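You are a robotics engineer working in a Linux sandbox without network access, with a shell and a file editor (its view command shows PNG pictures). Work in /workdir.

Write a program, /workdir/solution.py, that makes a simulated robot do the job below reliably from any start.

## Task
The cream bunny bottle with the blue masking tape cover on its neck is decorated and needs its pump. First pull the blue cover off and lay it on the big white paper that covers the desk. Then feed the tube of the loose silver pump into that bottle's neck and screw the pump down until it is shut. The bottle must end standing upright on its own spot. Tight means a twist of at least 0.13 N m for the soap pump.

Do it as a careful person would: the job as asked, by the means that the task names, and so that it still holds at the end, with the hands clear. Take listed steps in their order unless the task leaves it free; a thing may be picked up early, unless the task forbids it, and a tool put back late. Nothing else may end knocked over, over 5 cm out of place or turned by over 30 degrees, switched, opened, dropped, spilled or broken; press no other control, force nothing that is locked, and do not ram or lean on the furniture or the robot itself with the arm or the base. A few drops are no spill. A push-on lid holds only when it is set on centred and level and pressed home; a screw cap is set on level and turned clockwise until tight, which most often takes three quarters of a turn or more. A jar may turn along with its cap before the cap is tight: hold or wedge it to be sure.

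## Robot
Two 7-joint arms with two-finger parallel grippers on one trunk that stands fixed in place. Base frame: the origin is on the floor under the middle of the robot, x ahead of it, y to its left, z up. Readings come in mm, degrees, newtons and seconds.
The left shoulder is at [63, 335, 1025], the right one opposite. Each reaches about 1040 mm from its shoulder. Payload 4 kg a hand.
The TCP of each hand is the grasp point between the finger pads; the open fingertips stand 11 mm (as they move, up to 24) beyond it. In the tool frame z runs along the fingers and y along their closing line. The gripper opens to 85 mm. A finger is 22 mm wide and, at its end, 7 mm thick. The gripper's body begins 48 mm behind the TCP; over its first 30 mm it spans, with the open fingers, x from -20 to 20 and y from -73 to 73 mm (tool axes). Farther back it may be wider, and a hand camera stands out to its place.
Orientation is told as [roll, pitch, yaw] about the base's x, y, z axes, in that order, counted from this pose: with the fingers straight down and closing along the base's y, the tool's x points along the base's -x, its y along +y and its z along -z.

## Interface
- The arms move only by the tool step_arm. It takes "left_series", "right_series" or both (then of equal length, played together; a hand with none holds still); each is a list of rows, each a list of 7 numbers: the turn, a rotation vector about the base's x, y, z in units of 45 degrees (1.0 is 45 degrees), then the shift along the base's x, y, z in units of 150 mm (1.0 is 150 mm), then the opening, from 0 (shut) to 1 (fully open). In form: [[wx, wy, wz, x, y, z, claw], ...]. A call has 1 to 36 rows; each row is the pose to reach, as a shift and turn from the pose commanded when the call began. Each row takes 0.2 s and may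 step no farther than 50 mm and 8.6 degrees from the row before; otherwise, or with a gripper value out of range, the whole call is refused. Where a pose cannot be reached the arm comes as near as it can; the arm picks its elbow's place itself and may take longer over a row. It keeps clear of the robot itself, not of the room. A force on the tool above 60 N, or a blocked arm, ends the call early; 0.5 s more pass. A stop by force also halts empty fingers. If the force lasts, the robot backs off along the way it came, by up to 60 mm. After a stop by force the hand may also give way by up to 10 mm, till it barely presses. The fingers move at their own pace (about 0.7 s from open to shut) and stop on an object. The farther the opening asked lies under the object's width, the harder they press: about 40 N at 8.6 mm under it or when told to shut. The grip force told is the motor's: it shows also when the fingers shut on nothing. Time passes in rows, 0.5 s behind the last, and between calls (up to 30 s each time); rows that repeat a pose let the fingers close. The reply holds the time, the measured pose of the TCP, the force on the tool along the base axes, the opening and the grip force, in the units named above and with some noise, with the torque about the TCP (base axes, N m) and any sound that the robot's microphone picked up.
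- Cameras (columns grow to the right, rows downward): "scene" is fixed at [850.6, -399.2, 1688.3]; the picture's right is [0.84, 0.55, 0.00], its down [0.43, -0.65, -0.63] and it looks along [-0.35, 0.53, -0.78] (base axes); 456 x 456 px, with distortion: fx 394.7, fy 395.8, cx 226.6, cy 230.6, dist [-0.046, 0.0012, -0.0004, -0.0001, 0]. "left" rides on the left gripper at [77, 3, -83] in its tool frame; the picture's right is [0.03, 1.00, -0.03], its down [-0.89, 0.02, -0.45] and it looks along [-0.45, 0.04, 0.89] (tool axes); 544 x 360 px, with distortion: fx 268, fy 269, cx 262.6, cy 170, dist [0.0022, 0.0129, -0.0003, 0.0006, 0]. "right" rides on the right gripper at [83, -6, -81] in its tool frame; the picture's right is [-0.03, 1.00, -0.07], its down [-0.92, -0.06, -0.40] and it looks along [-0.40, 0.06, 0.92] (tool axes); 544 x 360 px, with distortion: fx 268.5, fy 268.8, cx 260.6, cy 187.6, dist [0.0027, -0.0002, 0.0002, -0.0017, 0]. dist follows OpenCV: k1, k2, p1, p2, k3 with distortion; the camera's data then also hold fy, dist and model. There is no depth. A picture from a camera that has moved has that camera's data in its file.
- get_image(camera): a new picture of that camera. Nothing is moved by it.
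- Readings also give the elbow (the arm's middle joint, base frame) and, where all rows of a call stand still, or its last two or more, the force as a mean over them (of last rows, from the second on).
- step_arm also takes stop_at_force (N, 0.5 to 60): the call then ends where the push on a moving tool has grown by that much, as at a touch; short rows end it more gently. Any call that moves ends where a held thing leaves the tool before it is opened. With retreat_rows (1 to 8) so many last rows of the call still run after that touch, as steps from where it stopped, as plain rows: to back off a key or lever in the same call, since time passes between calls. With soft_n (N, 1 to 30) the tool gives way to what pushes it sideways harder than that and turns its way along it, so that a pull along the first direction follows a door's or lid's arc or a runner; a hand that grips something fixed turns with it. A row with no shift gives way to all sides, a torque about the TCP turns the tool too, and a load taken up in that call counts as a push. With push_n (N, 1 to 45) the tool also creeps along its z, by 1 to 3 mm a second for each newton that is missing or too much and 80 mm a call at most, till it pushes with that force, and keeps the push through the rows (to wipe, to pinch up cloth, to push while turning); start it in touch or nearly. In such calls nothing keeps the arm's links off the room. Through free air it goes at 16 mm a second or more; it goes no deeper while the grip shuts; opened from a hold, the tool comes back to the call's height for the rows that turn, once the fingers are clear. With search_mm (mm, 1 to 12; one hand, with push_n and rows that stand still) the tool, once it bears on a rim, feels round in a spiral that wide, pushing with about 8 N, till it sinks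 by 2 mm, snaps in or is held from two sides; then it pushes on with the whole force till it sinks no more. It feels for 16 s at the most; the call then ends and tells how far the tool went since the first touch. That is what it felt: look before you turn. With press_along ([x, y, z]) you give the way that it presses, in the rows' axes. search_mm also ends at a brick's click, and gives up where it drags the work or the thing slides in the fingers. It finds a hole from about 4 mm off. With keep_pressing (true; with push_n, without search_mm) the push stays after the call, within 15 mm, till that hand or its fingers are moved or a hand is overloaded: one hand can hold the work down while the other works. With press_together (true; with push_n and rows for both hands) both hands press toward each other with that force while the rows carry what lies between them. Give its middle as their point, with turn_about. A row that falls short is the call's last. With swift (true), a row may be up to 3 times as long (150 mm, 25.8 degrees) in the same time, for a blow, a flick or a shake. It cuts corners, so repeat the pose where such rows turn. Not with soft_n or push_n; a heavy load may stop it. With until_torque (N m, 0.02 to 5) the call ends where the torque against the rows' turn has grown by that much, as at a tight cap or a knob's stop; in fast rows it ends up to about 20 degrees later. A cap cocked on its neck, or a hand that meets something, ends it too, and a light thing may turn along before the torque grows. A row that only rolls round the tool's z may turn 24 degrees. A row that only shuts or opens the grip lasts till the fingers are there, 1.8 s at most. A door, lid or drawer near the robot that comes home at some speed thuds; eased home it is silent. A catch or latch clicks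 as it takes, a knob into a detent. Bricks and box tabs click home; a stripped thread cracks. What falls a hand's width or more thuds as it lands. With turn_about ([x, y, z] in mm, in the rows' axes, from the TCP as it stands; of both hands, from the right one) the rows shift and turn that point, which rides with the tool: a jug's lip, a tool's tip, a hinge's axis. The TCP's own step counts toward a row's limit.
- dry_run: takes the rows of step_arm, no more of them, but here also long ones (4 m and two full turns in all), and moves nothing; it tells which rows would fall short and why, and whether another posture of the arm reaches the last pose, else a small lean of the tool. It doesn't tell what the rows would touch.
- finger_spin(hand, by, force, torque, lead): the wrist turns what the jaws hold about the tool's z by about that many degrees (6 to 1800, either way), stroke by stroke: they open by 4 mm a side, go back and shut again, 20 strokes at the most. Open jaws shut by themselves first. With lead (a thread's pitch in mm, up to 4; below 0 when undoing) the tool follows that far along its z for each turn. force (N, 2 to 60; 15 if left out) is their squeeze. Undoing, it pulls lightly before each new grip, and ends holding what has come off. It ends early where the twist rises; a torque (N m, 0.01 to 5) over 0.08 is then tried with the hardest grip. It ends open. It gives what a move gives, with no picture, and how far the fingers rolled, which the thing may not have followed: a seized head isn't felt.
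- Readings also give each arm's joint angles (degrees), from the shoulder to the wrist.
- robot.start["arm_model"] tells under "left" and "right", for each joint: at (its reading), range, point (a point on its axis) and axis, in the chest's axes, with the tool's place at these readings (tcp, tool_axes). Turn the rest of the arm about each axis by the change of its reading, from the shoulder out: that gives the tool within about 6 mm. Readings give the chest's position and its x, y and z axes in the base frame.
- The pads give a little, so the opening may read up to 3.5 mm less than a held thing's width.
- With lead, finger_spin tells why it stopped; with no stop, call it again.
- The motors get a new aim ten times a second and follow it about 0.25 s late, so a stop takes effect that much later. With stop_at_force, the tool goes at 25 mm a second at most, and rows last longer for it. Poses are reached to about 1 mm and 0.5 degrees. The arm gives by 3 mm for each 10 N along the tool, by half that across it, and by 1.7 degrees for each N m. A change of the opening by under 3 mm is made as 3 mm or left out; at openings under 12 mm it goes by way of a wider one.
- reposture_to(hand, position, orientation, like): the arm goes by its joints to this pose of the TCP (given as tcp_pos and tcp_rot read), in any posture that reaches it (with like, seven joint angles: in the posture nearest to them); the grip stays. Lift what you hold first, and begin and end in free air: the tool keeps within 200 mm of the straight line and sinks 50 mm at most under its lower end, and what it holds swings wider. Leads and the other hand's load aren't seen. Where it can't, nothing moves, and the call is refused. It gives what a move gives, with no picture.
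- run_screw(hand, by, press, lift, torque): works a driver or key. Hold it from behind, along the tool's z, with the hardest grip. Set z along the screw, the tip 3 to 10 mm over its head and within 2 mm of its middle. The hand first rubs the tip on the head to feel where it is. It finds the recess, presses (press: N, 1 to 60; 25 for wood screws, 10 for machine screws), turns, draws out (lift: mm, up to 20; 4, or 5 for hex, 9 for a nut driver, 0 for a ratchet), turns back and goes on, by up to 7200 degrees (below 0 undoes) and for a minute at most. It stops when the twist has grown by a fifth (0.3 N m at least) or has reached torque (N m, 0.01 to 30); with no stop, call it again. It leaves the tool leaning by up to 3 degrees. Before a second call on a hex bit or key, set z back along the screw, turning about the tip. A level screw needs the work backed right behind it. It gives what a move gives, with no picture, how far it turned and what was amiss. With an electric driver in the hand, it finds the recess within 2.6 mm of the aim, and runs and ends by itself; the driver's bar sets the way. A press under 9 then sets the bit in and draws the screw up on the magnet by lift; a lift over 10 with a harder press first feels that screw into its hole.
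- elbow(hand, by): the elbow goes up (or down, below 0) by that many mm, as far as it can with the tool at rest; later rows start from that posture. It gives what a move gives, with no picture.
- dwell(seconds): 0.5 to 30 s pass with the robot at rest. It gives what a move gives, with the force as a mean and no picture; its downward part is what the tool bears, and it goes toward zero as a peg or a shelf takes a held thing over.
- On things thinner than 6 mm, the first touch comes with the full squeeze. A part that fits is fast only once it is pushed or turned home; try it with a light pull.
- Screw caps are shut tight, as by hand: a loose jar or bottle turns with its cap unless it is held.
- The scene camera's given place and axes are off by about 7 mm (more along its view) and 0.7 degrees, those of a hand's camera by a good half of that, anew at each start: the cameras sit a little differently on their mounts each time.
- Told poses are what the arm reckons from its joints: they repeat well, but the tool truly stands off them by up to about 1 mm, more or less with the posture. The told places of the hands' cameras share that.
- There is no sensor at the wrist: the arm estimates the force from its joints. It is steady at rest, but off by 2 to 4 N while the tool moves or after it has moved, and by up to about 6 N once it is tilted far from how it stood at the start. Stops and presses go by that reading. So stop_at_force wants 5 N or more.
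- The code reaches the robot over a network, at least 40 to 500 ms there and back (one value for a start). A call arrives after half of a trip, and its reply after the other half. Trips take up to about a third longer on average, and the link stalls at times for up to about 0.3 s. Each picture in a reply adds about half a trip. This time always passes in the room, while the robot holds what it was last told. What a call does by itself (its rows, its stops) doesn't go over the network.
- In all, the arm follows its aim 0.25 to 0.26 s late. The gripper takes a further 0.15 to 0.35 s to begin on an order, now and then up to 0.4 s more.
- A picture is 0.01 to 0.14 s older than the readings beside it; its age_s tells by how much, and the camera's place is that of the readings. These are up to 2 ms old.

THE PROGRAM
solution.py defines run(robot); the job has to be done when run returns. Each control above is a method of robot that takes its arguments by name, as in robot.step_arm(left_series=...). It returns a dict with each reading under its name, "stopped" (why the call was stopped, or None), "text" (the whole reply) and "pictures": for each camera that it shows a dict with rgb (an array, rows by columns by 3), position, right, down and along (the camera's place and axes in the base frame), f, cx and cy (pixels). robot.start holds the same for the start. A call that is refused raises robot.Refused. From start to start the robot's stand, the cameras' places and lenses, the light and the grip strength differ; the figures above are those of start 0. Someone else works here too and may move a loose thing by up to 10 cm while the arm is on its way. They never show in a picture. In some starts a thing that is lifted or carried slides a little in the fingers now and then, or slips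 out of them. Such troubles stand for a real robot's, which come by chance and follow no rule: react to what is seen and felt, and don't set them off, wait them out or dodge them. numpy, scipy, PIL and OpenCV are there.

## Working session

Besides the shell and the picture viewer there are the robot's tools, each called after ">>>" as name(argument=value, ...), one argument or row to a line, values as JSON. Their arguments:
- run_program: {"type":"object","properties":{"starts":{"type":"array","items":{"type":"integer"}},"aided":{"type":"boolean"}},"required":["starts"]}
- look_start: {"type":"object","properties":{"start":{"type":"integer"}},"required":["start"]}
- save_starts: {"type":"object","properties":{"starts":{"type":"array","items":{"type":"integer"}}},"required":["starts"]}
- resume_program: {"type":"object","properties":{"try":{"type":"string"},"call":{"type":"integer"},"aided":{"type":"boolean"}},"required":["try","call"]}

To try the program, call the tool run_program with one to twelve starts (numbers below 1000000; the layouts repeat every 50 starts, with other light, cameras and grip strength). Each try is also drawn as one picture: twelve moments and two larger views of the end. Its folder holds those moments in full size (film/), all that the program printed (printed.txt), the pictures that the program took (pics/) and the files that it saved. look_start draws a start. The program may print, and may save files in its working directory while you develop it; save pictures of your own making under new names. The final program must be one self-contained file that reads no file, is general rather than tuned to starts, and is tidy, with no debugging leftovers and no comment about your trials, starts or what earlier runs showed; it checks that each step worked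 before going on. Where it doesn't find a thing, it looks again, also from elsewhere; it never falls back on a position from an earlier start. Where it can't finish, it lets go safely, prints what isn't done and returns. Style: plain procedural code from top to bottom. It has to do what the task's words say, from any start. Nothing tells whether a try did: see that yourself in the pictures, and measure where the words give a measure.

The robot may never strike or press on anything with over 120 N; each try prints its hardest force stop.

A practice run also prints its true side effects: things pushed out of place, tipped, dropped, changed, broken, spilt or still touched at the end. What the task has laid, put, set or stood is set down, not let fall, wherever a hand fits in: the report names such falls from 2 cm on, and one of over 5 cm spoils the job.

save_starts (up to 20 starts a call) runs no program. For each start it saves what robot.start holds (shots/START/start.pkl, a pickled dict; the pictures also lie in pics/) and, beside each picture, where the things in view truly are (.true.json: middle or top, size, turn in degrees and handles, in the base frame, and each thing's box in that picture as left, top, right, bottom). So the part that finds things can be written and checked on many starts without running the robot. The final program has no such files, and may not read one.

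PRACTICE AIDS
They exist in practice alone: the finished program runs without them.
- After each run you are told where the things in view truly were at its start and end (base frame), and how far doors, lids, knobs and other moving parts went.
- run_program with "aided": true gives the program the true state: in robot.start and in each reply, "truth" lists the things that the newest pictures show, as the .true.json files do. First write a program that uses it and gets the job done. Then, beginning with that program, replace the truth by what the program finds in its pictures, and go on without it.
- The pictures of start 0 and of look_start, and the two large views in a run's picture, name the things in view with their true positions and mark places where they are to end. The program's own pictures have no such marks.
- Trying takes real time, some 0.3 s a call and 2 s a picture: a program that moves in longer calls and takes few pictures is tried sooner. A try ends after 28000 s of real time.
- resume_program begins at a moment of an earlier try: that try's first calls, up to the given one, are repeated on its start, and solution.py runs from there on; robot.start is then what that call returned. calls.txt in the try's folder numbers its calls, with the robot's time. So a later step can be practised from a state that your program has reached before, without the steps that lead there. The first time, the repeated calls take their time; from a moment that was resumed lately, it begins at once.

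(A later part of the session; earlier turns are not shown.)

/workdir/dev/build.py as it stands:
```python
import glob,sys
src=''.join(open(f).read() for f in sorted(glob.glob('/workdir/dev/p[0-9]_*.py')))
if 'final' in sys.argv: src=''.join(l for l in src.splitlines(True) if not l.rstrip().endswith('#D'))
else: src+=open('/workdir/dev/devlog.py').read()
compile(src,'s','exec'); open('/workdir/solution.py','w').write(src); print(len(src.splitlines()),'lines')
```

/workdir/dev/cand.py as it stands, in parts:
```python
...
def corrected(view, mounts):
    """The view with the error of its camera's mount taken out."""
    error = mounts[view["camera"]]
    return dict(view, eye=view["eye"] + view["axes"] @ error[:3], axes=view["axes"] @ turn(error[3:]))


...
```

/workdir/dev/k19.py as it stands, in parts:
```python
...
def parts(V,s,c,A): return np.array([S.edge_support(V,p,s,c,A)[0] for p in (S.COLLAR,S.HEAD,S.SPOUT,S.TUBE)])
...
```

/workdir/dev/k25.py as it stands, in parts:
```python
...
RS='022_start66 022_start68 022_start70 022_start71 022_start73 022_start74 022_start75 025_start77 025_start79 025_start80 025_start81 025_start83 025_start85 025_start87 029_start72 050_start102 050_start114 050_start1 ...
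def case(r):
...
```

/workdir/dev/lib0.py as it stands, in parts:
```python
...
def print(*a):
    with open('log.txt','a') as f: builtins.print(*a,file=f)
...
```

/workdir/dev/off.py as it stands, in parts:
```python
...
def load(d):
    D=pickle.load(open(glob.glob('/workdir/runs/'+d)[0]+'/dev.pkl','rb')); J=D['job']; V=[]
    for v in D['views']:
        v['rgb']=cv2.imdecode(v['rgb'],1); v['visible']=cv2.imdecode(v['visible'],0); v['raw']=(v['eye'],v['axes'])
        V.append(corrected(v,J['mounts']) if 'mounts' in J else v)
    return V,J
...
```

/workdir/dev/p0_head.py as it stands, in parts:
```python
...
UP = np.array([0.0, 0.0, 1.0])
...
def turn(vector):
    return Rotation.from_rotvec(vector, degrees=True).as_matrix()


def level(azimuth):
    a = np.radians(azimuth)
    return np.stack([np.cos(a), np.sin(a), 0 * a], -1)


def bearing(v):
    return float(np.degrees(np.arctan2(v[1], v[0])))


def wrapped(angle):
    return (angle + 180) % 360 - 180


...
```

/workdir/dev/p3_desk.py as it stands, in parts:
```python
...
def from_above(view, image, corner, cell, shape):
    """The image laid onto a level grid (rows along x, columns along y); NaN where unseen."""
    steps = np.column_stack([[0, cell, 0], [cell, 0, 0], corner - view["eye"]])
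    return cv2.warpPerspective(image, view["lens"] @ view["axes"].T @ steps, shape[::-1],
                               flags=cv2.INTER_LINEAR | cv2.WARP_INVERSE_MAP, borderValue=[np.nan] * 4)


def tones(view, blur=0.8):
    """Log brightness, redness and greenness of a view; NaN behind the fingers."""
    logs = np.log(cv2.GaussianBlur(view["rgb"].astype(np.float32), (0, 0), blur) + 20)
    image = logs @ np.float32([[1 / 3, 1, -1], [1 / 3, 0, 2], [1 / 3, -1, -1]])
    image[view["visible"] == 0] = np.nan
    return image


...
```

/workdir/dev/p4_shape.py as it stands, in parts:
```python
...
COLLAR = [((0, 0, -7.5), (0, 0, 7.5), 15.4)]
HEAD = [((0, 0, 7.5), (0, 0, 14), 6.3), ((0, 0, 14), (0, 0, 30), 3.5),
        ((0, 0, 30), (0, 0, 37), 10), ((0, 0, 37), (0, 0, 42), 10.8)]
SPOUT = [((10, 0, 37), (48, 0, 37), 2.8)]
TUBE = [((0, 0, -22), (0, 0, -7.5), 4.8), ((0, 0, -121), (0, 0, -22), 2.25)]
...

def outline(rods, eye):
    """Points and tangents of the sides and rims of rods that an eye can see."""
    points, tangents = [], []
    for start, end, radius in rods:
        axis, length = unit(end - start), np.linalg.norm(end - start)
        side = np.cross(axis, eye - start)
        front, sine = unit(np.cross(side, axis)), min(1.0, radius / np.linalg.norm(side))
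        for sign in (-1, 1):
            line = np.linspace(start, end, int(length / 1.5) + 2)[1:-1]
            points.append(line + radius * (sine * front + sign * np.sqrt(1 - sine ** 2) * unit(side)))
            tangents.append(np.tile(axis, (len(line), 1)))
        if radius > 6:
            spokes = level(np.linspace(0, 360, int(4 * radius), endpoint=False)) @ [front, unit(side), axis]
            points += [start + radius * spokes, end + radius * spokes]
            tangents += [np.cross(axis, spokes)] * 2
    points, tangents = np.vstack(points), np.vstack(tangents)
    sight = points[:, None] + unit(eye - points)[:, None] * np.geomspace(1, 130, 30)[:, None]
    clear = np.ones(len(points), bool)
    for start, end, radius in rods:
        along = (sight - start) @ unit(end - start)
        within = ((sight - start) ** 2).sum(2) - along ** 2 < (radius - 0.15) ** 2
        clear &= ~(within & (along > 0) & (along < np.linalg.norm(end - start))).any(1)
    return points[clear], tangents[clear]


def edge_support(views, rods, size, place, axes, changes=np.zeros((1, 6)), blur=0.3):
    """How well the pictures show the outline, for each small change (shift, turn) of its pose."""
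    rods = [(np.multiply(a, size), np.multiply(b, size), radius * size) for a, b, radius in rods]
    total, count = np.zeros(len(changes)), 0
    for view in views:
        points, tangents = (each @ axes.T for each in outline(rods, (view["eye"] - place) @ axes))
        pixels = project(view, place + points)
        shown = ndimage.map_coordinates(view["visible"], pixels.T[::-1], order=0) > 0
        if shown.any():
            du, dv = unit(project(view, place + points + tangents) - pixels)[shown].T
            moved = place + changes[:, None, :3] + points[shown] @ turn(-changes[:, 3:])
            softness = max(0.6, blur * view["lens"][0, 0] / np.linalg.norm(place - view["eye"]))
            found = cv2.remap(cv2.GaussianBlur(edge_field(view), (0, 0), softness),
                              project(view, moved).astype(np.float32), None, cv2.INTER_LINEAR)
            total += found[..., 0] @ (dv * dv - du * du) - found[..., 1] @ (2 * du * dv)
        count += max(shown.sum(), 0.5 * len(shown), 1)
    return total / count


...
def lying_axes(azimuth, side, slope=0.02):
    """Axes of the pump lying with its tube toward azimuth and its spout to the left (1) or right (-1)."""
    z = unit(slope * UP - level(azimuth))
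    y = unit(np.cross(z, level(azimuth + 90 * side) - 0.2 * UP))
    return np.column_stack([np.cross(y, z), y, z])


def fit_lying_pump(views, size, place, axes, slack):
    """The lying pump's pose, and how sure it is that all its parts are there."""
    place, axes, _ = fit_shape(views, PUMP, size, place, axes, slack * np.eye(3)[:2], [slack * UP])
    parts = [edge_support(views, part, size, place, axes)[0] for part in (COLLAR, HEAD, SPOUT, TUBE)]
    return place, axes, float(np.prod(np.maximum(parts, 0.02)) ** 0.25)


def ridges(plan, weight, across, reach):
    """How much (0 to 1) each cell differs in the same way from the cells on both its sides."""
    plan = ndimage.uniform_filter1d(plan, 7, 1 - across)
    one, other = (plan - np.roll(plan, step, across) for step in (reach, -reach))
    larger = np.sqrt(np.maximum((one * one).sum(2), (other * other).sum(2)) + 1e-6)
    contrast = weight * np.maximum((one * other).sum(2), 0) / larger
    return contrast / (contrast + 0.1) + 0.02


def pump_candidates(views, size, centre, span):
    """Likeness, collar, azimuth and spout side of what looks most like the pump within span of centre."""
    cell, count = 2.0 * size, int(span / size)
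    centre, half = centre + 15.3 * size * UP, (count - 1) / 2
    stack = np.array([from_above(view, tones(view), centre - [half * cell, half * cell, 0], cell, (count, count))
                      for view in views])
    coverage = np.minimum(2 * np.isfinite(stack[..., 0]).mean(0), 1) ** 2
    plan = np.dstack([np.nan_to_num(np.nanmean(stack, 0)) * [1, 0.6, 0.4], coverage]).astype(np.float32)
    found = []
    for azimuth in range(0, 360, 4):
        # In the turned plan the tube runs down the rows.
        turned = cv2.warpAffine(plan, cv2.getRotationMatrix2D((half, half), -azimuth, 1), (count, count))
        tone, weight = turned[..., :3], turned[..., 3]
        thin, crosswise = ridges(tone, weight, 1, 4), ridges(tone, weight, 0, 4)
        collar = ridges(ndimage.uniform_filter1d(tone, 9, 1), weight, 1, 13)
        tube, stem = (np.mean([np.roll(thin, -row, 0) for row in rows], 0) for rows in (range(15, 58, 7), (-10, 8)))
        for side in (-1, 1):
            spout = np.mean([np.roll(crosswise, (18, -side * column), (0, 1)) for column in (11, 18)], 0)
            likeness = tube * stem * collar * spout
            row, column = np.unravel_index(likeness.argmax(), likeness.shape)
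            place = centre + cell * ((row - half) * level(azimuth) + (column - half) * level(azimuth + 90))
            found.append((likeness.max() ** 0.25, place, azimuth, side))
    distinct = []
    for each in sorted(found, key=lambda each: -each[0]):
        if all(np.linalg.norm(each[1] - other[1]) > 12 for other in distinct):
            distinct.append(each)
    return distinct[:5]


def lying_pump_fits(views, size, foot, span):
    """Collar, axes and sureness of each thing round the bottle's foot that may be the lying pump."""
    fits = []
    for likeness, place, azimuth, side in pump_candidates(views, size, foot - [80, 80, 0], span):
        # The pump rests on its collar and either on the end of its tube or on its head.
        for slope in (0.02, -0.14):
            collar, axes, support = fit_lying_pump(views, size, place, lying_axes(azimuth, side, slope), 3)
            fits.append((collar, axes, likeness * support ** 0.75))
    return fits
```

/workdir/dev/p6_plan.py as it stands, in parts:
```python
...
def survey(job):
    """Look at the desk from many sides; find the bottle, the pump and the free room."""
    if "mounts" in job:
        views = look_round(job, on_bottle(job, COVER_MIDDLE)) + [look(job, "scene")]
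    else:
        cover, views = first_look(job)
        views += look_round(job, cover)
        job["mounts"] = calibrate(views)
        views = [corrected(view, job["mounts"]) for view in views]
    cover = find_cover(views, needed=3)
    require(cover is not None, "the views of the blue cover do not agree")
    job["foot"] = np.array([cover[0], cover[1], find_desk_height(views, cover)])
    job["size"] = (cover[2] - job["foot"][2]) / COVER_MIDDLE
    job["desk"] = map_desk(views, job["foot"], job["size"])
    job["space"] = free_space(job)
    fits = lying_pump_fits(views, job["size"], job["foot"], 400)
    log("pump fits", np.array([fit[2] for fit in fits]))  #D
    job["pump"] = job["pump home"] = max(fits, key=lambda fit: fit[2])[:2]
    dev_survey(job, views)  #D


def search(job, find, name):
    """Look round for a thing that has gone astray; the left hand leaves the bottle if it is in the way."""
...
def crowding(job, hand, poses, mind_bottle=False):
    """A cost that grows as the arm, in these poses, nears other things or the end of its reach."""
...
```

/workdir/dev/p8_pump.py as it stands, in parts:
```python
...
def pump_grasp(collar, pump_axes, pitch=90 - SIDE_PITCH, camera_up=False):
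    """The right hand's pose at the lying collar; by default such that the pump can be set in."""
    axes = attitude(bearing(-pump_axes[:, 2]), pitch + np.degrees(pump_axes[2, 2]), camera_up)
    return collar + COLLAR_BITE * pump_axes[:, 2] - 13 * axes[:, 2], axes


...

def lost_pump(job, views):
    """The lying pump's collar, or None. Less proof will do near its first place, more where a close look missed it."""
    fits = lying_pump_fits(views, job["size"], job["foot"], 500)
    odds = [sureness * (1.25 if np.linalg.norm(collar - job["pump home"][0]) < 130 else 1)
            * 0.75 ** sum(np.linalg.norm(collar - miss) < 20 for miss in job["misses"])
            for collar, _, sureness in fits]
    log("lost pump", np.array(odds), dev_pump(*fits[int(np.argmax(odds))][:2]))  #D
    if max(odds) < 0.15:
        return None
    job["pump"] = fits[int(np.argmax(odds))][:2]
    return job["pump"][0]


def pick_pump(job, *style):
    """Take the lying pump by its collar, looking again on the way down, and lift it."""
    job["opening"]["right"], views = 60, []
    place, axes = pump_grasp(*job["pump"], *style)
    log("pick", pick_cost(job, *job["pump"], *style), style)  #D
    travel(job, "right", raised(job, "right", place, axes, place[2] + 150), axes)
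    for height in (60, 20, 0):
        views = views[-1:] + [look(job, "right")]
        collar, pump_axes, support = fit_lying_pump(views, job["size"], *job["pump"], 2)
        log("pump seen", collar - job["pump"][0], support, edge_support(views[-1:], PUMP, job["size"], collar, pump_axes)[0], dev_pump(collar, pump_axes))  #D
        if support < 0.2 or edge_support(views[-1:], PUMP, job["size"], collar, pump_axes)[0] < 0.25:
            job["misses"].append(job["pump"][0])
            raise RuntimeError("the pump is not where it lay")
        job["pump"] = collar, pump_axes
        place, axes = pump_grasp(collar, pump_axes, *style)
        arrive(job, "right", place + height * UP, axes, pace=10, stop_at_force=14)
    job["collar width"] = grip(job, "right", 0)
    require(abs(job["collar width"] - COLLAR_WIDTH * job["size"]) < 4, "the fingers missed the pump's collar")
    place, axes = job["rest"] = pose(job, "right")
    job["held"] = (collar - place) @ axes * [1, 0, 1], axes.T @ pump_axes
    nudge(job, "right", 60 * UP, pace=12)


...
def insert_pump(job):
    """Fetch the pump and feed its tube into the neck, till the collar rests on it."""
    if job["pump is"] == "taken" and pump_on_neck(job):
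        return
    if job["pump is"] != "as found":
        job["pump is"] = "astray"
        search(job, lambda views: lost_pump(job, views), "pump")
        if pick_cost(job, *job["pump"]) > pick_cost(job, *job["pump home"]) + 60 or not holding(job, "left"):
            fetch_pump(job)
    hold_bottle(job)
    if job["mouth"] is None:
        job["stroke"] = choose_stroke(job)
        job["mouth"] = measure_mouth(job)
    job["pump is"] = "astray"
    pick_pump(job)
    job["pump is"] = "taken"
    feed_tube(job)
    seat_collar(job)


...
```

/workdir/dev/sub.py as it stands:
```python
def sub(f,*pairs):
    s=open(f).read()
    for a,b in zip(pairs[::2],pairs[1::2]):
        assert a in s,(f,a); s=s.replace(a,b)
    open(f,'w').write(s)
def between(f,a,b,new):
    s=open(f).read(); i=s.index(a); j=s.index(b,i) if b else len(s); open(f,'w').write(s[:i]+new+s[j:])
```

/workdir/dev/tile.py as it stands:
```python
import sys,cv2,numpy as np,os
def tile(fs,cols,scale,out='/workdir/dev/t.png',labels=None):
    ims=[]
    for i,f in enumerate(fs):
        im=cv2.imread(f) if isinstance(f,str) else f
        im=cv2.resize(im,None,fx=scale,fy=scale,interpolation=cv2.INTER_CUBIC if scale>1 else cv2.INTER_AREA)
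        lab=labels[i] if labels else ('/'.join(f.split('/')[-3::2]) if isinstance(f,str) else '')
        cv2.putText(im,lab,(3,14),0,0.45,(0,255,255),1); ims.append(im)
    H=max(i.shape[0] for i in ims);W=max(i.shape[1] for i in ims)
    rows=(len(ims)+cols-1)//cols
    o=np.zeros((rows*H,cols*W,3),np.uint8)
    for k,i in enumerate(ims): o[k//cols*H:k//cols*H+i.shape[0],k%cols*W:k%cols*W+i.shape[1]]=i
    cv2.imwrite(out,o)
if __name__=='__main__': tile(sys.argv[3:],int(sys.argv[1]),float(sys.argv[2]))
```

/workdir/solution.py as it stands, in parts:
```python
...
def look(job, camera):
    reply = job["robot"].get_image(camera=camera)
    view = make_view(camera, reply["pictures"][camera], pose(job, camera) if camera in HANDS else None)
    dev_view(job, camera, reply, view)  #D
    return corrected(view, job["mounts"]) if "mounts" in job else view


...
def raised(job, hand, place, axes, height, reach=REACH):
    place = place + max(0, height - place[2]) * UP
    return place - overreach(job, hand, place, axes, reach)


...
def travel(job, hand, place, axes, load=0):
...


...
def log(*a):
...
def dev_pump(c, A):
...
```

>>> run_program(
  starts=[175,116,164,102,73,75,72,114],
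  aided=true,
)

```text
start 175: the program ran to its end; ended at 1266 s after 483 calls; force stops 0; side effects: none; picture: runs/051_start175/film.png
truly, at the start (base frame, mm): soap dispenser bottle middle [839.0, 38.0, 800.0], turned -93.0 degrees; wood stain jar lid middle [668.0, 41.0, 833.0], turned 161.0 degrees; wood stain jar middle [668.0, 41.0, 782.0], turned 161.0 degrees; soap pump plunger middle [673.0, -140.0, 742.0], slid to -0.0 (shut 0.0, open 11.0); masking tape cover middle [839.0, 38.0, 865.0], turned -93.0 degrees; soap pump middle [760.0, -145.0, 742.0], turned -93.0 degrees; flat paintbrush middle [786.0, 273.0, 731.0], turned 4.0 degrees
truly, at the end (base frame, mm): soap dispenser bottle middle [840.0, 38.0, 800.0], turned -92.0 degrees; wood stain jar lid middle [668.0, 41.0, 833.0], turned 161.0 degrees; wood stain jar middle [668.0, 41.0, 782.0], turned 161.0 degrees; soap pump plunger middle [749.0, -204.0, 742.0], slid to -0.0 (shut 0.0, open 11.0)
truly, parts that move: soap pump plunger slides from 0 (shut) to 11 (open) mm: -0 at the start, -0 to -0 on the way, -0 at the end
FAULT shift_-40_100_0_s
Trying again, as the pump is not where it lay
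Trying again, as the pump is nowhere to be seen
Trying again, as the pump is nowhere to be seen
Trying again, as the pump is nowhere to be seen
Trying again, as the pump is nowhere to be seen
Stopped, as the pump is nowhere to be seen. Not done: feeding the pump into the neck; screwing the pump shut; leaving the bottle upright on its spot; the last check of the cover.

start 116: the program ran to its end; ended at 592 s after 232 calls; force stops 0; side effects: none; picture: runs/051_start116/film.png
truly, at the start (base frame, mm): soap dispenser bottle middle [838.0, 160.0, 779.0], turned -87.0 degrees; glitter jar lid middle [588.0, 104.0, 819.0], turned -104.0 degrees; glitter jar middle [588.0, 104.0, 766.0], turned -104.0 degrees; wood stain jar lid middle [752.0, -180.0, 815.0], turned 19.0 degrees; masking tape cover middle [838.0, 160.0, 843.0], turned -87.0 degrees; flat paintbrush middle [726.0, 312.0, 713.0], turned 49.0 degrees; wood stain jar middle [752.0, -180.0, 764.0], turned 19.0 degrees
truly, at the end (base frame, mm): soap dispenser bottle middle [837.0, 158.0, 779.0], turned -87.0 degrees; glitter jar lid middle [588.0, 104.0, 819.0], turned -104.0 degrees; wood stain jar lid middle [772.0, -206.0, 815.0], turned 24.0 degrees; glitter jar middle [588.0, 104.0, 766.0], turned -104.0 degrees; soap pump plunger middle [709.0, -129.0, 723.0], slid to -0.0 (shut 0.0, open 11.0); wood stain jar middle [772.0, -206.0, 764.0], turned 24.0 degrees; soap pump middle [792.0, -109.0, 725.0], turned -71.0 degrees
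truly, parts that move: soap pump plunger slides from 0 (shut) to 11 (open) mm: -0 at the start, -0 to -0 on the way, -0 at the end
FAULT shift_-90_100_10_s
Trying again, as the right hand was stopped in row 3 (right hand): the arm was blocked (hand on something outside); the commanded pose is now the measured one
Trying again, as the pump lies out of reach
Trying again, as the pump lies out of reach
Trying again, as the pump lies out of reach
Trying again, as the pump lies out of reach
Stopped, as the pump lies out of reach. Not done: feeding the pump into the neck; screwing the pump shut; leaving the bottle upright on its spot; the last check of the cover.

start 164: the program ran to its end; ended at 1273 s after 532 calls; force stops 0; side effects: none; picture: runs/051_start164/film.png
truly, at the start (base frame, mm): soap dispenser bottle middle [797.0, 47.0, 781.0], turned -89.0 degrees; kitchen roll middle [609.0, 65.0, 818.0], turned -89.0 degrees; funnel middle [534.0, -346.0, 766.0], turned 19.0 degrees; soap pump plunger middle [649.0, -133.0, 725.0], slid to -0.0 (shut 0.0, open 11.0); masking tape cover middle [797.0, 47.0, 845.0], turned -89.0 degrees; soap pump middle [734.0, -129.0, 725.0], turned -87.0 degrees; flat paintbrush middle [743.0, 166.0, 715.0], turned 7.0 degrees
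truly, at the end (base frame, mm): soap dispenser bottle middle [798.0, 46.0, 781.0], turned -88.0 degrees; kitchen roll middle [609.0, 65.0, 818.0], turned -89.0 degrees; funnel middle [534.0, -346.0, 766.0], turned 19.0 degrees
truly, parts that move: soap pump plunger slides from 0 (shut) to 11 (open) mm: -0 at the start, -0 to -0 on the way, -0 at the end
FAULT shift_-20_100_-15_s
Trying again, as the cover did not come off in the fingers
Trying again, as the pump is not where it lay
Trying again, as the pump is nowhere to be seen
Trying again, as the pump is nowhere to be seen
Trying again, as the pump is nowhere to be seen
Trying again, as the pump is nowhere to be seen
Stopped, as the pump is nowhere to be seen. Not done: feeding the pump into the neck; screwing the pump shut; leaving the bottle upright on its spot; the last check of the cover.

start 102: the program ran to its end; ended at 389 s after 191 calls; force stops 0; side effects: none; picture: runs/051_start102/film.png
truly, at the start (base frame, mm): soap dispenser bottle middle [742.0, 181.0, 798.0], turned -84.0 degrees; soap pump plunger middle [603.0, -19.0, 740.0], slid to -0.0 (shut 0.0, open 11.0); soap pump middle [691.0, -10.0, 740.0], turned -84.0 degrees; masking tape cover middle [742.0, 181.0, 864.0], turned -84.0 degrees; flat paintbrush middle [702.0, 389.0, 729.0], turned -57.0 degrees; wooden stir stick middle [803.0, -218.0, 727.0], turned -10.0 degrees; scalloped paper plate middle [653.0, 664.0, 770.0], turned -60.0 degrees
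truly, at the end (base frame, mm): soap dispenser bottle middle [742.0, 182.0, 798.0], turned -84.0 degrees; soap pump plunger middle [503.0, -19.0, 739.0], slid to -0.0 (shut 0.0, open 11.0); soap pump middle [590.0, -9.0, 741.0], turned -78.0 degrees
truly, parts that move: soap pump plunger slides from 0 (shut) to 11 (open) mm: -0 at the start, -0 to -0 on the way, -0 at the end
FAULT shift_180_100_0_s
Trying again, as the pump is not where it lay
Stopped, as enough. Not done: feeding the pump into the neck; screwing the pump shut; leaving the bottle upright on its spot; the last check of the cover.

start 73: the program ran to its end; ended at 413 s after 204 calls; force stops 0; side effects: none; picture: runs/051_start73/film.png
truly, at the start (base frame, mm): soap dispenser bottle middle [809.0, 8.0, 803.0], turned -94.0 degrees; glitter jar lid middle [634.0, -8.0, 851.0], turned 82.0 degrees; glitter jar middle [634.0, -8.0, 793.0], turned 82.0 degrees; soap pump plunger middle [639.0, -166.0, 745.0], slid to -0.0 (shut 0.0, open 12.0); funnel middle [670.0, -382.0, 792.0], turned -145.0 degrees; masking tape cover middle [809.0, 8.0, 869.0], turned -94.0 degrees; soap pump middle [727.0, -173.0, 745.0], turned -94.0 degrees; flat paintbrush middle [811.0, 174.0, 734.0], turned -17.0 degrees
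truly, at the end (base frame, mm): soap dispenser bottle middle [808.0, 6.0, 803.0], turned -93.0 degrees; glitter jar lid middle [634.0, -8.0, 851.0], turned 82.0 degrees; glitter jar middle [634.0, -8.0, 793.0], turned 82.0 degrees; soap pump plunger middle [700.0, -171.0, 745.0], slid to -0.0 (shut 0.0, open 12.0)
truly, parts that move: soap pump plunger slides from 0 (shut) to 12 (open) mm: -0 at the start, -0 to -0 on the way, -0 at the end
FAULT shift_-10_60_-10_s
Trying again, as the pump is not where it lay
Stopped, as enough. Not done: feeding the pump into the neck; screwing the pump shut; leaving the bottle upright on its spot; the last check of the cover.

start 75: the program ran to its end; ended at 1130 s after 483 calls; force stops 0; side effects: none; picture: runs/051_start75/film.png
truly, at the start (base frame, mm): soap dispenser bottle middle [839.0, 37.0, 800.0], turned -93.0 degrees; wood stain jar lid middle [668.0, 41.0, 833.0], turned 161.0 degrees; wood stain jar middle [668.0, 41.0, 782.0], turned 161.0 degrees; soap pump plunger middle [672.0, -140.0, 742.0], slid to -0.0 (shut 0.0, open 11.0)
truly, at the end (base frame, mm): soap dispenser bottle middle [840.0, 36.0, 800.0], turned -91.0 degrees; wood stain jar lid middle [668.0, 41.0, 833.0], turned 161.0 degrees; wood stain jar middle [668.0, 41.0, 782.0], turned 161.0 degrees
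truly, parts that move: soap pump plunger slides from 0 (shut) to 11 (open) mm: -0 at the start, -0 to -0 on the way, -0 at the end
FAULT shift_0_95_0_s
Trying again, as the pump is not where it lay
Trying again, as the pump is nowhere to be seen
Trying again, as the pump is nowhere to be seen
Trying again, as the pump is nowhere to be seen
Trying again, as the pump is nowhere to be seen
Stopped, as the pump is nowhere to be seen. Not done: feeding the pump into the neck; screwing the pump shut; leaving the bottle upright on its spot; the last check of the cover.

start 72: the program ran to its end; ended at 436 s after 220 calls; force stops 0; side effects: none; picture: runs/051_start72/film.png
truly, at the start (base frame, mm): soap dispenser bottle middle [790.0, 40.0, 800.0], turned -96.0 degrees; kitchen roll middle [528.0, -304.0, 838.0], turned 117.0 degrees; glitter jar lid middle [589.0, 48.0, 837.0], turned -69.0 degrees; glitter jar middle [589.0, 48.0, 784.0], turned -69.0 degrees; soap pump plunger middle [614.0, -129.0, 742.0], slid to -0.0 (shut 0.0, open 12.0); soap pump middle [702.0, -138.0, 742.0], turned -95.0 degrees
truly, at the end (base frame, mm): soap dispenser bottle middle [792.0, 39.0, 800.0], turned -95.0 degrees; kitchen roll middle [528.0, -304.0, 838.0], turned 117.0 degrees; glitter jar lid middle [589.0, 48.0, 837.0], turned -69.0 degrees; glitter jar middle [589.0, 48.0, 784.0], turned -69.0 degrees
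truly, parts that move: soap pump plunger slides from 0 (shut) to 12 (open) mm: -0 at the start, -0 to -0 on the way, -0 at the end
FAULT shift_10_80_10_s
Trying again, as the pump is not where it lay
Stopped, as enough. Not done: feeding the pump into the neck; screwing the pump shut; leaving the bottle upright on its spot; the last check of the cover.

start 114: the program ran to its end; ended at 1212 s after 500 calls; force stops 0; side effects: none; picture: runs/051_start114/film.png
truly, at the start (base frame, mm): soap dispenser bottle middle [797.0, 47.0, 781.0], turned -89.0 degrees; kitchen roll middle [608.0, 65.0, 818.0], turned -89.0 degrees; funnel middle [533.0, -346.0, 766.0], turned 19.0 degrees; soap pump plunger middle [649.0, -133.0, 725.0], slid to -0.0 (shut 0.0, open 11.0); soap pump middle [734.0, -128.0, 725.0], turned -86.0 degrees
truly, at the end (base frame, mm): soap dispenser bottle middle [797.0, 46.0, 781.0], turned -89.0 degrees; kitchen roll middle [608.0, 65.0, 818.0], turned -89.0 degrees; funnel middle [533.0, -346.0, 766.0], turned 19.0 degrees
truly, parts that move: soap pump plunger slides from 0 (shut) to 11 (open) mm: -0 at the start, -0 to -0 on the way, -0 at the end
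FAULT shift_-5_100_20_s
Trying again, as the pump is not where it lay
Trying again, as the pump is nowhere to be seen
Trying again, as the pump is nowhere to be seen
Trying again, as the pump is nowhere to be seen
Trying again, as the pump is nowhere to be seen
Stopped, as the pump is nowhere to be seen. Not done: feeding the pump into the neck; screwing the pump shut; leaving the bottle upright on its spot; the last check of the cover.
```

```bash
cd /workdir && python3 - <<'EOF'
s=open('dev/p4_shape.py').read()
i=s.index("def ridges")
s=s[:i]+'''def outline_guesses(plans):
    """Cell, azimuth and spout side where the edges in these plans (2 mm cells) best match the pump's outline."""
    field, seen, count = 0, 0, plans.shape[1]
    for plan in plans:
        gx, gy = cv2.Sobel(plan, -1, 0, 1), cv2.Sobel(plan, -1, 1, 0)
        edges = ((gx + 1j * gy) ** 2).sum(2) * (1 / ((gx * gx + gy * gy).sum(2) + 0.15))
        field, seen = field + np.nan_to_num(edges), seen + np.isfinite(edges)
    padded = (cv2.getOptimalDFTSize(count + 80),) * 2
    spectrum = np.fft.fft2(field / np.maximum(seen, 0.4 * len(plans)), padded)
    best, poses = np.zeros((count, count)), np.zeros((count, count, 2))
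    for azimuth, side in itertools.product(range(0, 360, 5), (-1, 1)):
        axes, match = lying_axes(azimuth, side), 1
        for part in (COLLAR + HEAD, SPOUT, TUBE):
            points, tangents = (each @ axes.T for each in outline(scaled(part, 1.0), 500 * UP @ axes))
            stencil = np.zeros(padded, complex)
            np.add.at(stencil, tuple(np.rint(-points.T[:2] / 2).astype(int)), -(tangents @ [1, -1j, 0]) ** 2)
            response = np.fft.ifft2(spectrum * np.fft.fft2(stencil)).real[:count, :count]
            match = match * np.maximum(response / len(points), 0.01)
        poses[match > best] = azimuth, side
        best = np.maximum(best, match)
    peaks = np.argwhere(best == ndimage.maximum_filter(best, 9))
    return [(peak, *poses[tuple(peak)]) for peak in peaks[np.argsort(-best[tuple(peaks.T)])[:4]]]


def ridges(plan, weight, across, reach):
    """How much (0 to 1) each cell differs in the same way from the cells on both its sides."""
    plan = ndimage.uniform_filter1d(plan, 7, 1 - across)
    one, other = (plan - np.roll(plan, step, across) for step in (reach, -reach))
    larger = np.sqrt(np.maximum((one * one).sum(2), (other * other).sum(2)) + 1e-6)
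    contrast = weight * np.maximum((one * other).sum(2), 0) / larger
    return contrast / (contrast + 0.1) + 0.02


def ridge_guesses(plans):
    """Likeness, cell, azimuth and spout side where shapes like the pump's stand out from the ground by their tone."""
    count, half = plans.shape[1], (plans.shape[1] - 1) / 2
    coverage = np.minimum(2 * np.isfinite(plans[..., 0]).mean(0), 1) ** 2
    plan = np.dstack([np.nan_to_num(np.nanmean(plans, 0)), coverage]).astype(np.float32)
    found, distinct = [], []
    for azimuth in range(0, 360, 4):
        # In the turned plan the tube runs down the rows.
        turned = cv2.warpAffine(plan, cv2.getRotationMatrix2D((half, half), -azimuth, 1), (count, count))
        tone, weight = turned[..., :3], turned[..., 3]
        thin, crosswise = ridges(tone, weight, 1, 4), ridges(tone, weight, 0, 4)
        collar = ridges(ndimage.uniform_filter1d(tone, 9, 1), weight, 1, 13)
        tube, stem = (np.mean([np.roll(thin, -row, 0) for row in rows], 0) for rows in (range(15, 58, 7), (-10, 8)))
        for side in (-1, 1):
            spout = np.mean([np.roll(crosswise, (18, -side * column), (0, 1)) for column in (11, 18)], 0)
            likeness = tube * stem * collar * spout
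            peak = np.subtract(np.unravel_index(likeness.argmax(), likeness.shape), half)
            found.append((likeness.max() ** 0.25, half + turn(azimuth * UP)[:2, :2] @ peak, azimuth, side))
    for each in sorted(found, key=lambda each: -each[0]):
        if all(np.linalg.norm(each[1] - other[1]) > 6 for other in distinct):
            distinct.append(each)
    return distinct[:3]


def lying_pump_fits(views, size, centre, span):
    """Collar, axes and sureness of each thing on the desk, within span of centre, that may be the pump."""
    cell, count = 2 * size, int(span / size)
    corner, fits = centre + [-span, -span, 15.3 * size], []
    plans = np.float32([1, 0.6, 0.4]) * [from_above(view, tones(view), corner, cell, (count, count)) for view in views]
    # On the paper the metal shows by its edges, on the dark wood rather by its tone.
    for likeness, peak, azimuth, side in [(0, *guess) for guess in outline_guesses(plans)] + ridge_guesses(plans):
        # The pump rests on its collar and either on the end of its tube or on its head.
        for slope in (0.02, -0.14):
            collar, axes, support = fit_lying_pump(views, size, corner + cell * np.r_[peak, 0],
                                                   lying_axes(azimuth, side, slope), 3)
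            fits.append((collar, axes, support + 0.3 * max(0, likeness - 0.5)))
            FITS.append((collar, axes, likeness, support))  #T
    return fits


'''
s=s.replace('''    rods = [(np.multiply(a, size), np.multiply(b, size), radius * size) for a, b, radius in rods]
    total, count = np.zeros(len(changes)), 0
''','''    rods, total, count = scaled(rods, size), np.zeros(len(changes)), 0
''').replace('''def outline(rods, eye):''','''def scaled(rods, size):
    return [(np.multiply(start, size), np.multiply(end, size), radius * size) for start, end, radius in rods]


def outline(rods, eye):''')
open('dev/p4_shape.py','w').write(s)
EOF
cat > dev/k27.py <<'EOF'
import sys,time,re; sys.path.insert(0,'/workdir/dev')
from k25 import *
def ev(r):
    j,V,t,a=case(r); sets=[('wide',V,j['foot']-[80,80,0],400)]
    if r.startswith('051'):
        W=pickle.load(open('/workdir/runs/%s/dev.pkl'%r,'rb'))['views']; k=[i for i,v in enumerate(W) if v['camera']=='scene' and i>20][0]; v=W[k-7]
        H=[S.corrected(dict(v,rgb=cv2.imdecode(v['rgb'],1),visible=cv2.imdecode(v['visible'],0)),j['mounts'])]
        az,d,y=map(float,re.search(r'shift_(.*)_s',open('/workdir/runs/%s/printed.txt'%r).read())[1].split('_'))
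        t=j['pump home'][0]+d*S.level(az); a=S.turn(y*S.UP)@j['pump home'][1][:,2]
        sets.append(('near',H,np.r_[j['pump home'][0][:2],j['foot'][2]],240))
    out={}
    for n,W,c,sp in sets:
        S.FITS=[]; t0=time.process_time(); F=S.lying_pump_fits(W,j['size'],c,sp); t0=time.process_time()-t0
        rows=[(np.linalg.norm((f[0]-t)[:2]),abs(S.wrapped(S.bearing(f[1][:,2])-S.bearing(a))),i//2,g[2],f[2],*parts(W,j['size'],*f[:2])) for i,(f,g) in enumerate(zip(F,S.FITS))]
        g=[f for f in rows if f[0]<15 and f[1]<15]; b=[f for f in rows if f not in g]; k=lambda f:f[4]
        print(r[1:4]+r[9:],n,np.array(max(g,key=k))[2:] if g else None,np.array(max(b,key=k))[[0,3,4,5,6,7,8]],round(t0),flush=True); out[r,n]=rows
    return out
if __name__=='__main__':
    import multiprocessing as mp
    rs=['051_start%d'%s for s in (175,164,102,73,75,72,114)]+[r for r in RS if r[1:4]+r[9:] in '22_68 22_71 50_167 50_175 22_73 22_75 29_72 50_116 50_164'.split()]
    with mp.Pool(2) as p: O=p.map(ev,rs,1)
    pickle.dump({k:v for o in O for k,v in o.items()},open('/workdir/dev/cache/k27.pkl','wb'))
EOF
export OMP_NUM_THREADS=1 OPENBLAS_NUM_THREADS=1; time python3 dev/k27.py | sed 's/  */ /g' | sort -k2,2
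```

```text
51_102 near None [124.3 0. 0.21 0.08 0.14 0.72 0.25] 5
51_114 near [5. 0.51 0.16 0.18 0.05 0.35 0.2 ] [193.03 0.48 0.23 0.26 0.05 0.45 0.42] 5
51_164 near [4. 0.64 0.36 0.35 0.21 0.65 0.21] [235.15 0. 0.21 0.05 0.23 0.54 0.32] 5
51_175 near [4. 0.56 0.5 0.53 0.34 0.85 0.34] [261.26 0.51 0.2 0.14 0.05 0.57 0.36] 5
51_72 near [4. 0.67 0.46 0.62 0.25 0.89 0.2 ] [96.11 0. 0.28 0.22 0.25 0.26 0.43] 5
51_73 near [4. 0.7 0.5 0.66 0.27 0.9 0.23] [128.89 0. 0.22 0.22 0.21 0.11 0.46] 5
51_75 near [4. 0.75 0.55 0.37 0.39 0.82 0.45] [109.28 0. 0.23 0.2 0.23 0.11 0.52] 5
22_68 wide None [201.21 0. 0.17 -0.01 0.14 0.78 0.38] 20
22_71 wide None [298.18 0. 0.18 -0.03 0.14 0.66 0.52] 21
22_73 wide [4. 0.62 0.22 0.1 0.08 0.51 0.25] [445.71 0. 0.23 0.04 0.17 0.7 0.6 ] 21
22_75 wide [4. 0.68 0.22 0.11 0.03 0.54 0.48] [375.88 0.59 0.21 0.18 0.08 0.19 0.42] 21
29_72 wide [4. 0.68 0.24 0.13 0.04 0.54 0.44] [444.54 0. 0.2 0.02 0.18 0.73 0.55] 19
50_116 wide [4. 0.67 0.26 0.12 0.1 0.53 0.33] [29.66 0. 0.17 0.11 0.04 0.37 0.48] 21
50_164 wide [4. 0.68 0.27 0.12 0.09 0.69 0.29] [147.84 0. 0.21 0.07 0.11 0.81 0.33] 22
50_167 wide None [250.6 0. 0.23 0.16 0.16 0.59 0.17] 23
50_175 wide [4. 0.69 0.23 0.1 0.05 0.51 0.37] [458.68 0. 0.21 -0.11 0.2 0.8 0.67] 23
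51_102 wide [4. 0.88 0.31 0.07 0.04 0.64 0.83] [122.89 0. 0.16 0. 0.13 0.64 0.38] 23
51_114 wide None [342.3 0. 0.2 0.01 0.19 0.74 0.56] 22
51_164 wide None [206.37 0. 0.22 0.07 0.12 0.83 0.33] 22
51_175 wide None [368.95 0. 0.21 -0.12 0.19 0.8 0.68] 24
51_72 wide None [374.66 0. 0.21 0.03 0.18 0.72 0.56] 22
51_73 wide [4. 0.51 0.2 0.17 0.08 0.64 0.19] [405.67 0. 0.23 0.04 0.17 0.7 0.59] 23
51_75 wide None [372.78 0.56 0.19 0.18 0.06 0.21 0.4 ] 23
real	3m22.329s
user	6m34.136s
sys	0m1.194s
```

```bash
cd /workdir && python3 - <<'EOF'
import sys,cv2,pickle; sys.path.insert(0,'dev')
from tile import tile
I=[]
for s in (175,164,102,73,75,114):
    W=pickle.load(open('/workdir/runs/051_start%s/dev.pkl'%s,'rb'))['views']; k=[i for i,v in enumerate(W) if v['camera']=='scene' and i>20][0]
    I.append(cv2.imdecode(W[k-7]['rgb'],1)[...,::-1])
tile(I,3,0.75)
EOF
grep -h "injected shift\|^pick" runs/051_*/log.txt | cut -c1-60 | tr '\n' ';'; grep -n "def raised" -A14 dev/p5_arms.py | cut -d- -f2-; grep -n "def swing_over" -A32 dev/p5_arms.py | cut -d- -f2-; grep -n "^[A-Z_, ]* = " dev/p0_head.py dev/p5_arms.py | cut -d: -f3- | cut -c1-110
```

```text
pick 8.5 ();TROUBLE injected shift 0.0;pick 8.5 ();pick 0.0 ();TROUBLE injected shift 0.0;pick 0.0 ();pick 0.0 ();pick 0.0 ();TROUBLE injected shift 0.0;pick 0.0 ();pick 0.0 ();TROUBLE injected shift 0.0;pick 0.0 ();pick 7.27 ();TROUBLE injected shift 0.0;pick 7.27 ();pick 0.0 ();TROUBLE injected shift 0.0;pick 0.0 ();pick 0.0 ();TROUBLE injected shift 0.0;pick 0.0 ();151:def raised(job, hand, place, axes, height, reach=REACH):
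    place = place + max(0, height - place[2]) * UP
    return place - overreach(job, hand, place, axes, reach)


def swing_over(job, hand, place, axes, height):
    """Go by the joints, at the given height, to above a pose, in the posture that suits it."""
    posture = best_posture(job, hand, place, axes)
    for stride, reach in ((70, REACH - 25), (40, REACH - 60), (25, REACH - 100)):
        now = np.array(job["now"][hand + "_joint angles"])
        goal = solve_joints(job, hand, raised(job, hand, place, axes, height, reach), axes, [posture])[0][0]
        stages = np.linspace(now, goal, int(np.abs(goal - now).max() / stride) + 2)[1:]
        try:
            for joints, spot, turned in zip(stages, *chain(job, hand, stages)[:2]):
                job["now"] = job["robot"].reposture_to(
156:def swing_over(job, hand, place, axes, height):
    """Go by the joints, at the given height, to above a pose, in the posture that suits it."""
    posture = best_posture(job, hand, place, axes)
    for stride, reach in ((70, REACH - 25), (40, REACH - 60), (25, REACH - 100)):
        now = np.array(job["now"][hand + "_joint angles"])
        goal = solve_joints(job, hand, raised(job, hand, place, axes, height, reach), axes, [posture])[0][0]
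        stages = np.linspace(now, goal, int(np.abs(goal - now).max() / stride) + 2)[1:]
        try:
            for joints, spot, turned in zip(stages, *chain(job, hand, stages)[:2]):
                job["now"] = job["robot"].reposture_to(
                    hand=hand, position=raised(job, hand, spot, turned, height, reach).tolist(), like=joints.tolist(),
                    orientation=Rotation.from_matrix(turned @ FINGERS_DOWN).as_euler("xyz", degrees=True).tolist())
                dev_step(job, [hand], joints)  #D
                require(not job["now"]["stopped"], f"the {hand} hand was {job['now']['stopped']}")
            return
        except job["robot"].Refused:
            log("REFUSED", sys.exc_info()[1], np.round(joints))  #D
            move(job, hand, raised(job, hand, *pose(job, hand), height, reach - 40))
    arrive(job, hand, raised(job, hand, place, axes, height), axes)


def rise(job, hand, load=0):
    """Lift the hand, and what hangs from it by load, above everything on the desk."""
    for height, reach in ((190, REACH), (FREE_AIR + load, REACH - 30)):
        if pose(job, hand)[0][2] < job["foot"][2] + height - 5:
            move(job, hand, raised(job, hand, *pose(job, hand), job["foot"][2] + height, reach))


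def travel(job, hand, place, axes, load=0):
    rise(job, hand, load)
    swing_over(job, hand, place, axes, job["foot"][2] + FREE_AIR + load)
    arrive(job, hand, place, axes)

HANDS = ("left", "right")
SIDES = (("left", 1), ("right", -1))
UP = np.array([0.0, 0.0, 1.0])
FINGERS_DOWN = np.diag([-1.0, 1.0, -1.0])
UPPER_ARM = 421
FOREARM = 314
WRIST = 310          # from the wrist to the TCP
REACH = 722          # from the shoulder to the wrist, with the elbow still a little bent
FREE_AIR = 330       # above the desk, clear of all that stands on it
SIDE_PITCH = 20      # of the right hand at the upright collar
COLLAR_BITE = 3      # the pads take the collar this far above its middle
FOOT_WIDTH = 62.5
NECK_TOP = 145
COVER_MIDDLE = 139
COVER_WIDTH = 31
COLLAR_WIDTH = 32
COLLAR_SHUT = 138.5  # height of the collar's middle when screwed down
TUBE_LENGTH = 121    # from the collar's middle
THREAD_LEAD = 3.8
SPOUT_REACH = 57     # from the pump's axis
ROLL_HEIGHT = 222    # of a kitchen roll, the tallest thing that may stand about
ROLL_RADIUS = 54
COVER_GRIP = 15      # N; the empty cover is frail
TIGHT = 0.35         # N m; the 0.13 asked for, and a margin for the readings
SURELY_TIGHT = 0.8   # N m; a weaker stop counts only if the next stroke meets it again
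```

View /workdir/dev/t.png

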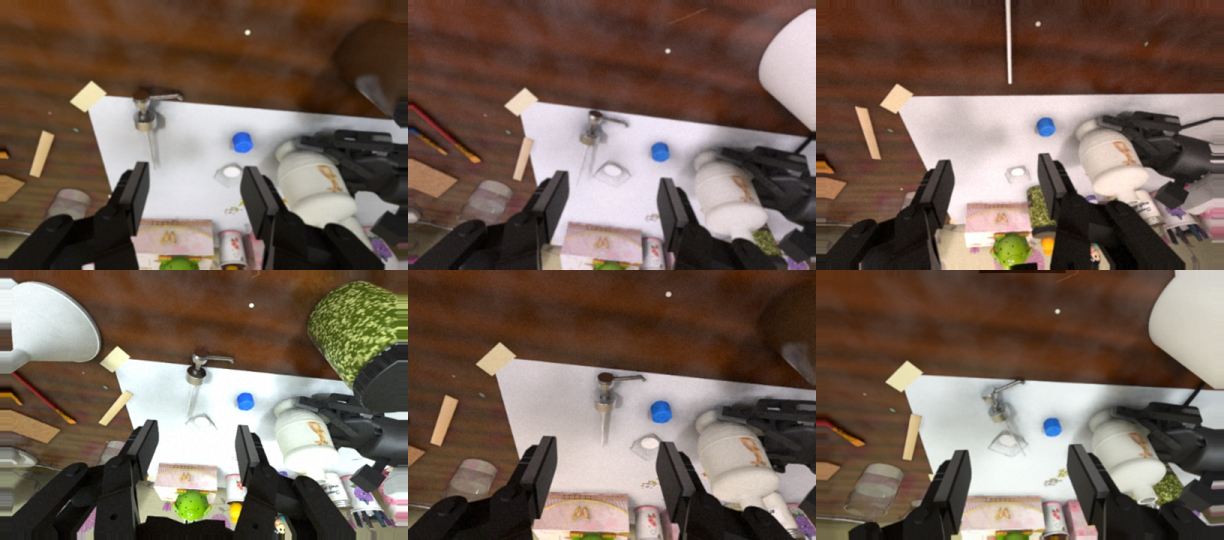

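```bash
cd /workdir && cp dev/p4_shape.py dev/old_p4_two_stage.txt && python3 - <<'EOF'
s=open('dev/p4_shape.py').read(); o=open('runs/051_start75/solution.py').read()
i=s.index("def outline_guesses"); a=o.index("def ridges"); b=o.index("# -----",a)
s=s[:i]+o[a:b]
s=s.replace('''    rods, total, count = scaled(rods, size), np.zeros(len(changes)), 0
''','''    rods = [(np.multiply(a, size), np.multiply(b, size), radius * size) for a, b, radius in rods]
    total, count = np.zeros(len(changes)), 0
''').replace('''def scaled(rods, size):
    return [(np.multiply(start, size), np.multiply(end, size), radius * size) for start, end, radius in rods]


''','')
s=s.replace('''def lying_pump_fits(views, size, foot, span):
    """Collar, axes and sureness of each thing round the bottle's foot that may be the lying pump."""''','''def lying_pump_fits(views, size, centre, span):
    """Collar, axes and sureness of each thing on the desk, within span of centre, that may be the pump."""''').replace("pump_candidates(views, size, foot - [80, 80, 0], span)","pump_candidates(views, size, centre, span)")
open('dev/p4_shape.py','w').write(s)
EOF
cat > dev/k28.py <<'EOF'
import sys,time,re; sys.path.insert(0,'/workdir/dev')
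from k25 import *
def ev(r):
    j,V,t,a=case(r)
    if r.startswith('051'):
        az,d,y=map(float,re.search(r'shift_(.*)_s',open('/workdir/runs/%s/printed.txt'%r).read())[1].split('_'))
        t=j['pump home'][0]+d*S.level(az); a=S.turn(y*S.UP)@j['pump home'][1][:,2]
    o=[]
    for k in (0,3,5):
        F=S.lying_pump_fits([V[k]],j['size'],j['foot']+[30,-120,0],260)
        g=[f[2] for f in F if np.linalg.norm((f[0]-t)[:2])<15 and f[1][:,2]@a>.95]; b=[f[2] for f in F if f[2] not in g]
        o.append('%.2f/%.2f'%(max(g+[0]),max(b)))
    print(r[1:4]+r[9:],*o,flush=True)
if __name__=='__main__':
    import multiprocessing as mp
    rs=['051_start%d'%s for s in (175,164,73,75,72,114)]+[r for r in RS if r[1:4]+r[9:] in '22_68 22_71 50_167'.split()]
    with mp.Pool(2) as p: O=p.map(ev,rs,1)
EOF
export OMP_NUM_THREADS=1 OPENBLAS_NUM_THREADS=1; time python3 dev/k28.py
```

```text
51_164 0.00/0.19 0.00/0.23 0.00/0.22
51_175 0.19/0.16 0.00/0.22 0.00/0.12
51_73 0.00/0.13 0.00/0.23 0.00/0.20
51_75 0.00/0.13 0.00/0.18 0.00/0.22
51_72 0.00/0.18 0.00/0.30 0.00/0.22
51_114 0.00/0.21 0.00/0.27 0.00/0.20
22_68 0.00/0.14 0.00/0.18 0.00/0.13
22_71 0.00/0.17 0.00/0.20 0.00/0.16
50_167 0.00/0.17 0.00/0.20 0.00/0.26
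real	0m42.657s
user	1m16.729s
sys	0m0.309s
```

```bash
cd /workdir && python3 - <<'EOF'
import sys; sys.path.insert(0,'dev')
from sub import *
sub('dev/p6_plan.py','job["foot"], 400)','job["foot"] - [80, 80, 0], 400)')
s=open('dev/p8_pump.py').read()
i=s.index("def lost_pump"); j=s.index("def pick_pump")
s=s[:i]+'''def lost_pump(job, views, centre, span, needed):
    """The lying pump's collar, or None. Less proof will do near its first place, more where a close look missed it."""
    fits = lying_pump_fits(views, job["size"], np.r_[centre[:2], job["foot"][2]], span)
    odds = [sureness * (1.25 if np.linalg.norm(collar - job["pump home"][0]) < 130 else 1)
            * 0.75 ** sum(np.linalg.norm(collar - miss) < 20 for miss in job["misses"])
            for collar, _, sureness in fits]
    log("lost pump", np.array(odds), dev_pump(*fits[int(np.argmax(odds))][:2]))  #D
    if max(odds) < needed:
        return None
    job["pump"] = fits[int(np.argmax(odds))][:2]
    return job["pump"][0]


def find_pump_again(job):
    """Look for the pump from close above its first place, then above the paper beyond, then from all round."""
    home, home_axes = job["pump home"]
    job["opening"]["right"] = 85
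    for ahead, pitch in ((0, 70), (130, 50)):
        centre, axes = pump_grasp(home + ahead * level(bearing(-home_axes[:, 2])), home_axes, pitch)
        place = raised(job, "right", centre, axes, centre[2] + 160)
        if crowding(job, "right", [(place, axes)], True) < 40:
            travel(job, "right", place, axes)
            collar = lost_pump(job, [look(job, "right")], centre, 240, 0.26)
            if collar is not None and collar[1] < job["foot"][1] - 60:
                return
    search(job, lambda views: lost_pump(job, views, job["foot"] - [80, 80, 0], 440, 0.16), "pump")


'''+s[j:]
s=s.replace('''        search(job, lambda views: lost_pump(job, views), "pump")
''','''        find_pump_again(job)
''')
open('dev/p8_pump.py','w').write(s)
EOF
python3 dev/build.py; cat dev/faults.py >> solution.py && echo "FAULTS=['shift_0_70_0_g','shift_-20_100_-15_g','shift_10_70_10_g','shift_-10_45_-10_g','shift_-40_100_0_g','shift_-25_100_10_g','shift_180_100_0_g','shift_120_60_10_g','pumpnudged','pumpover']" >> solution.py && rm -rf /tmp/fault_*
```

```text
1542 lines
```

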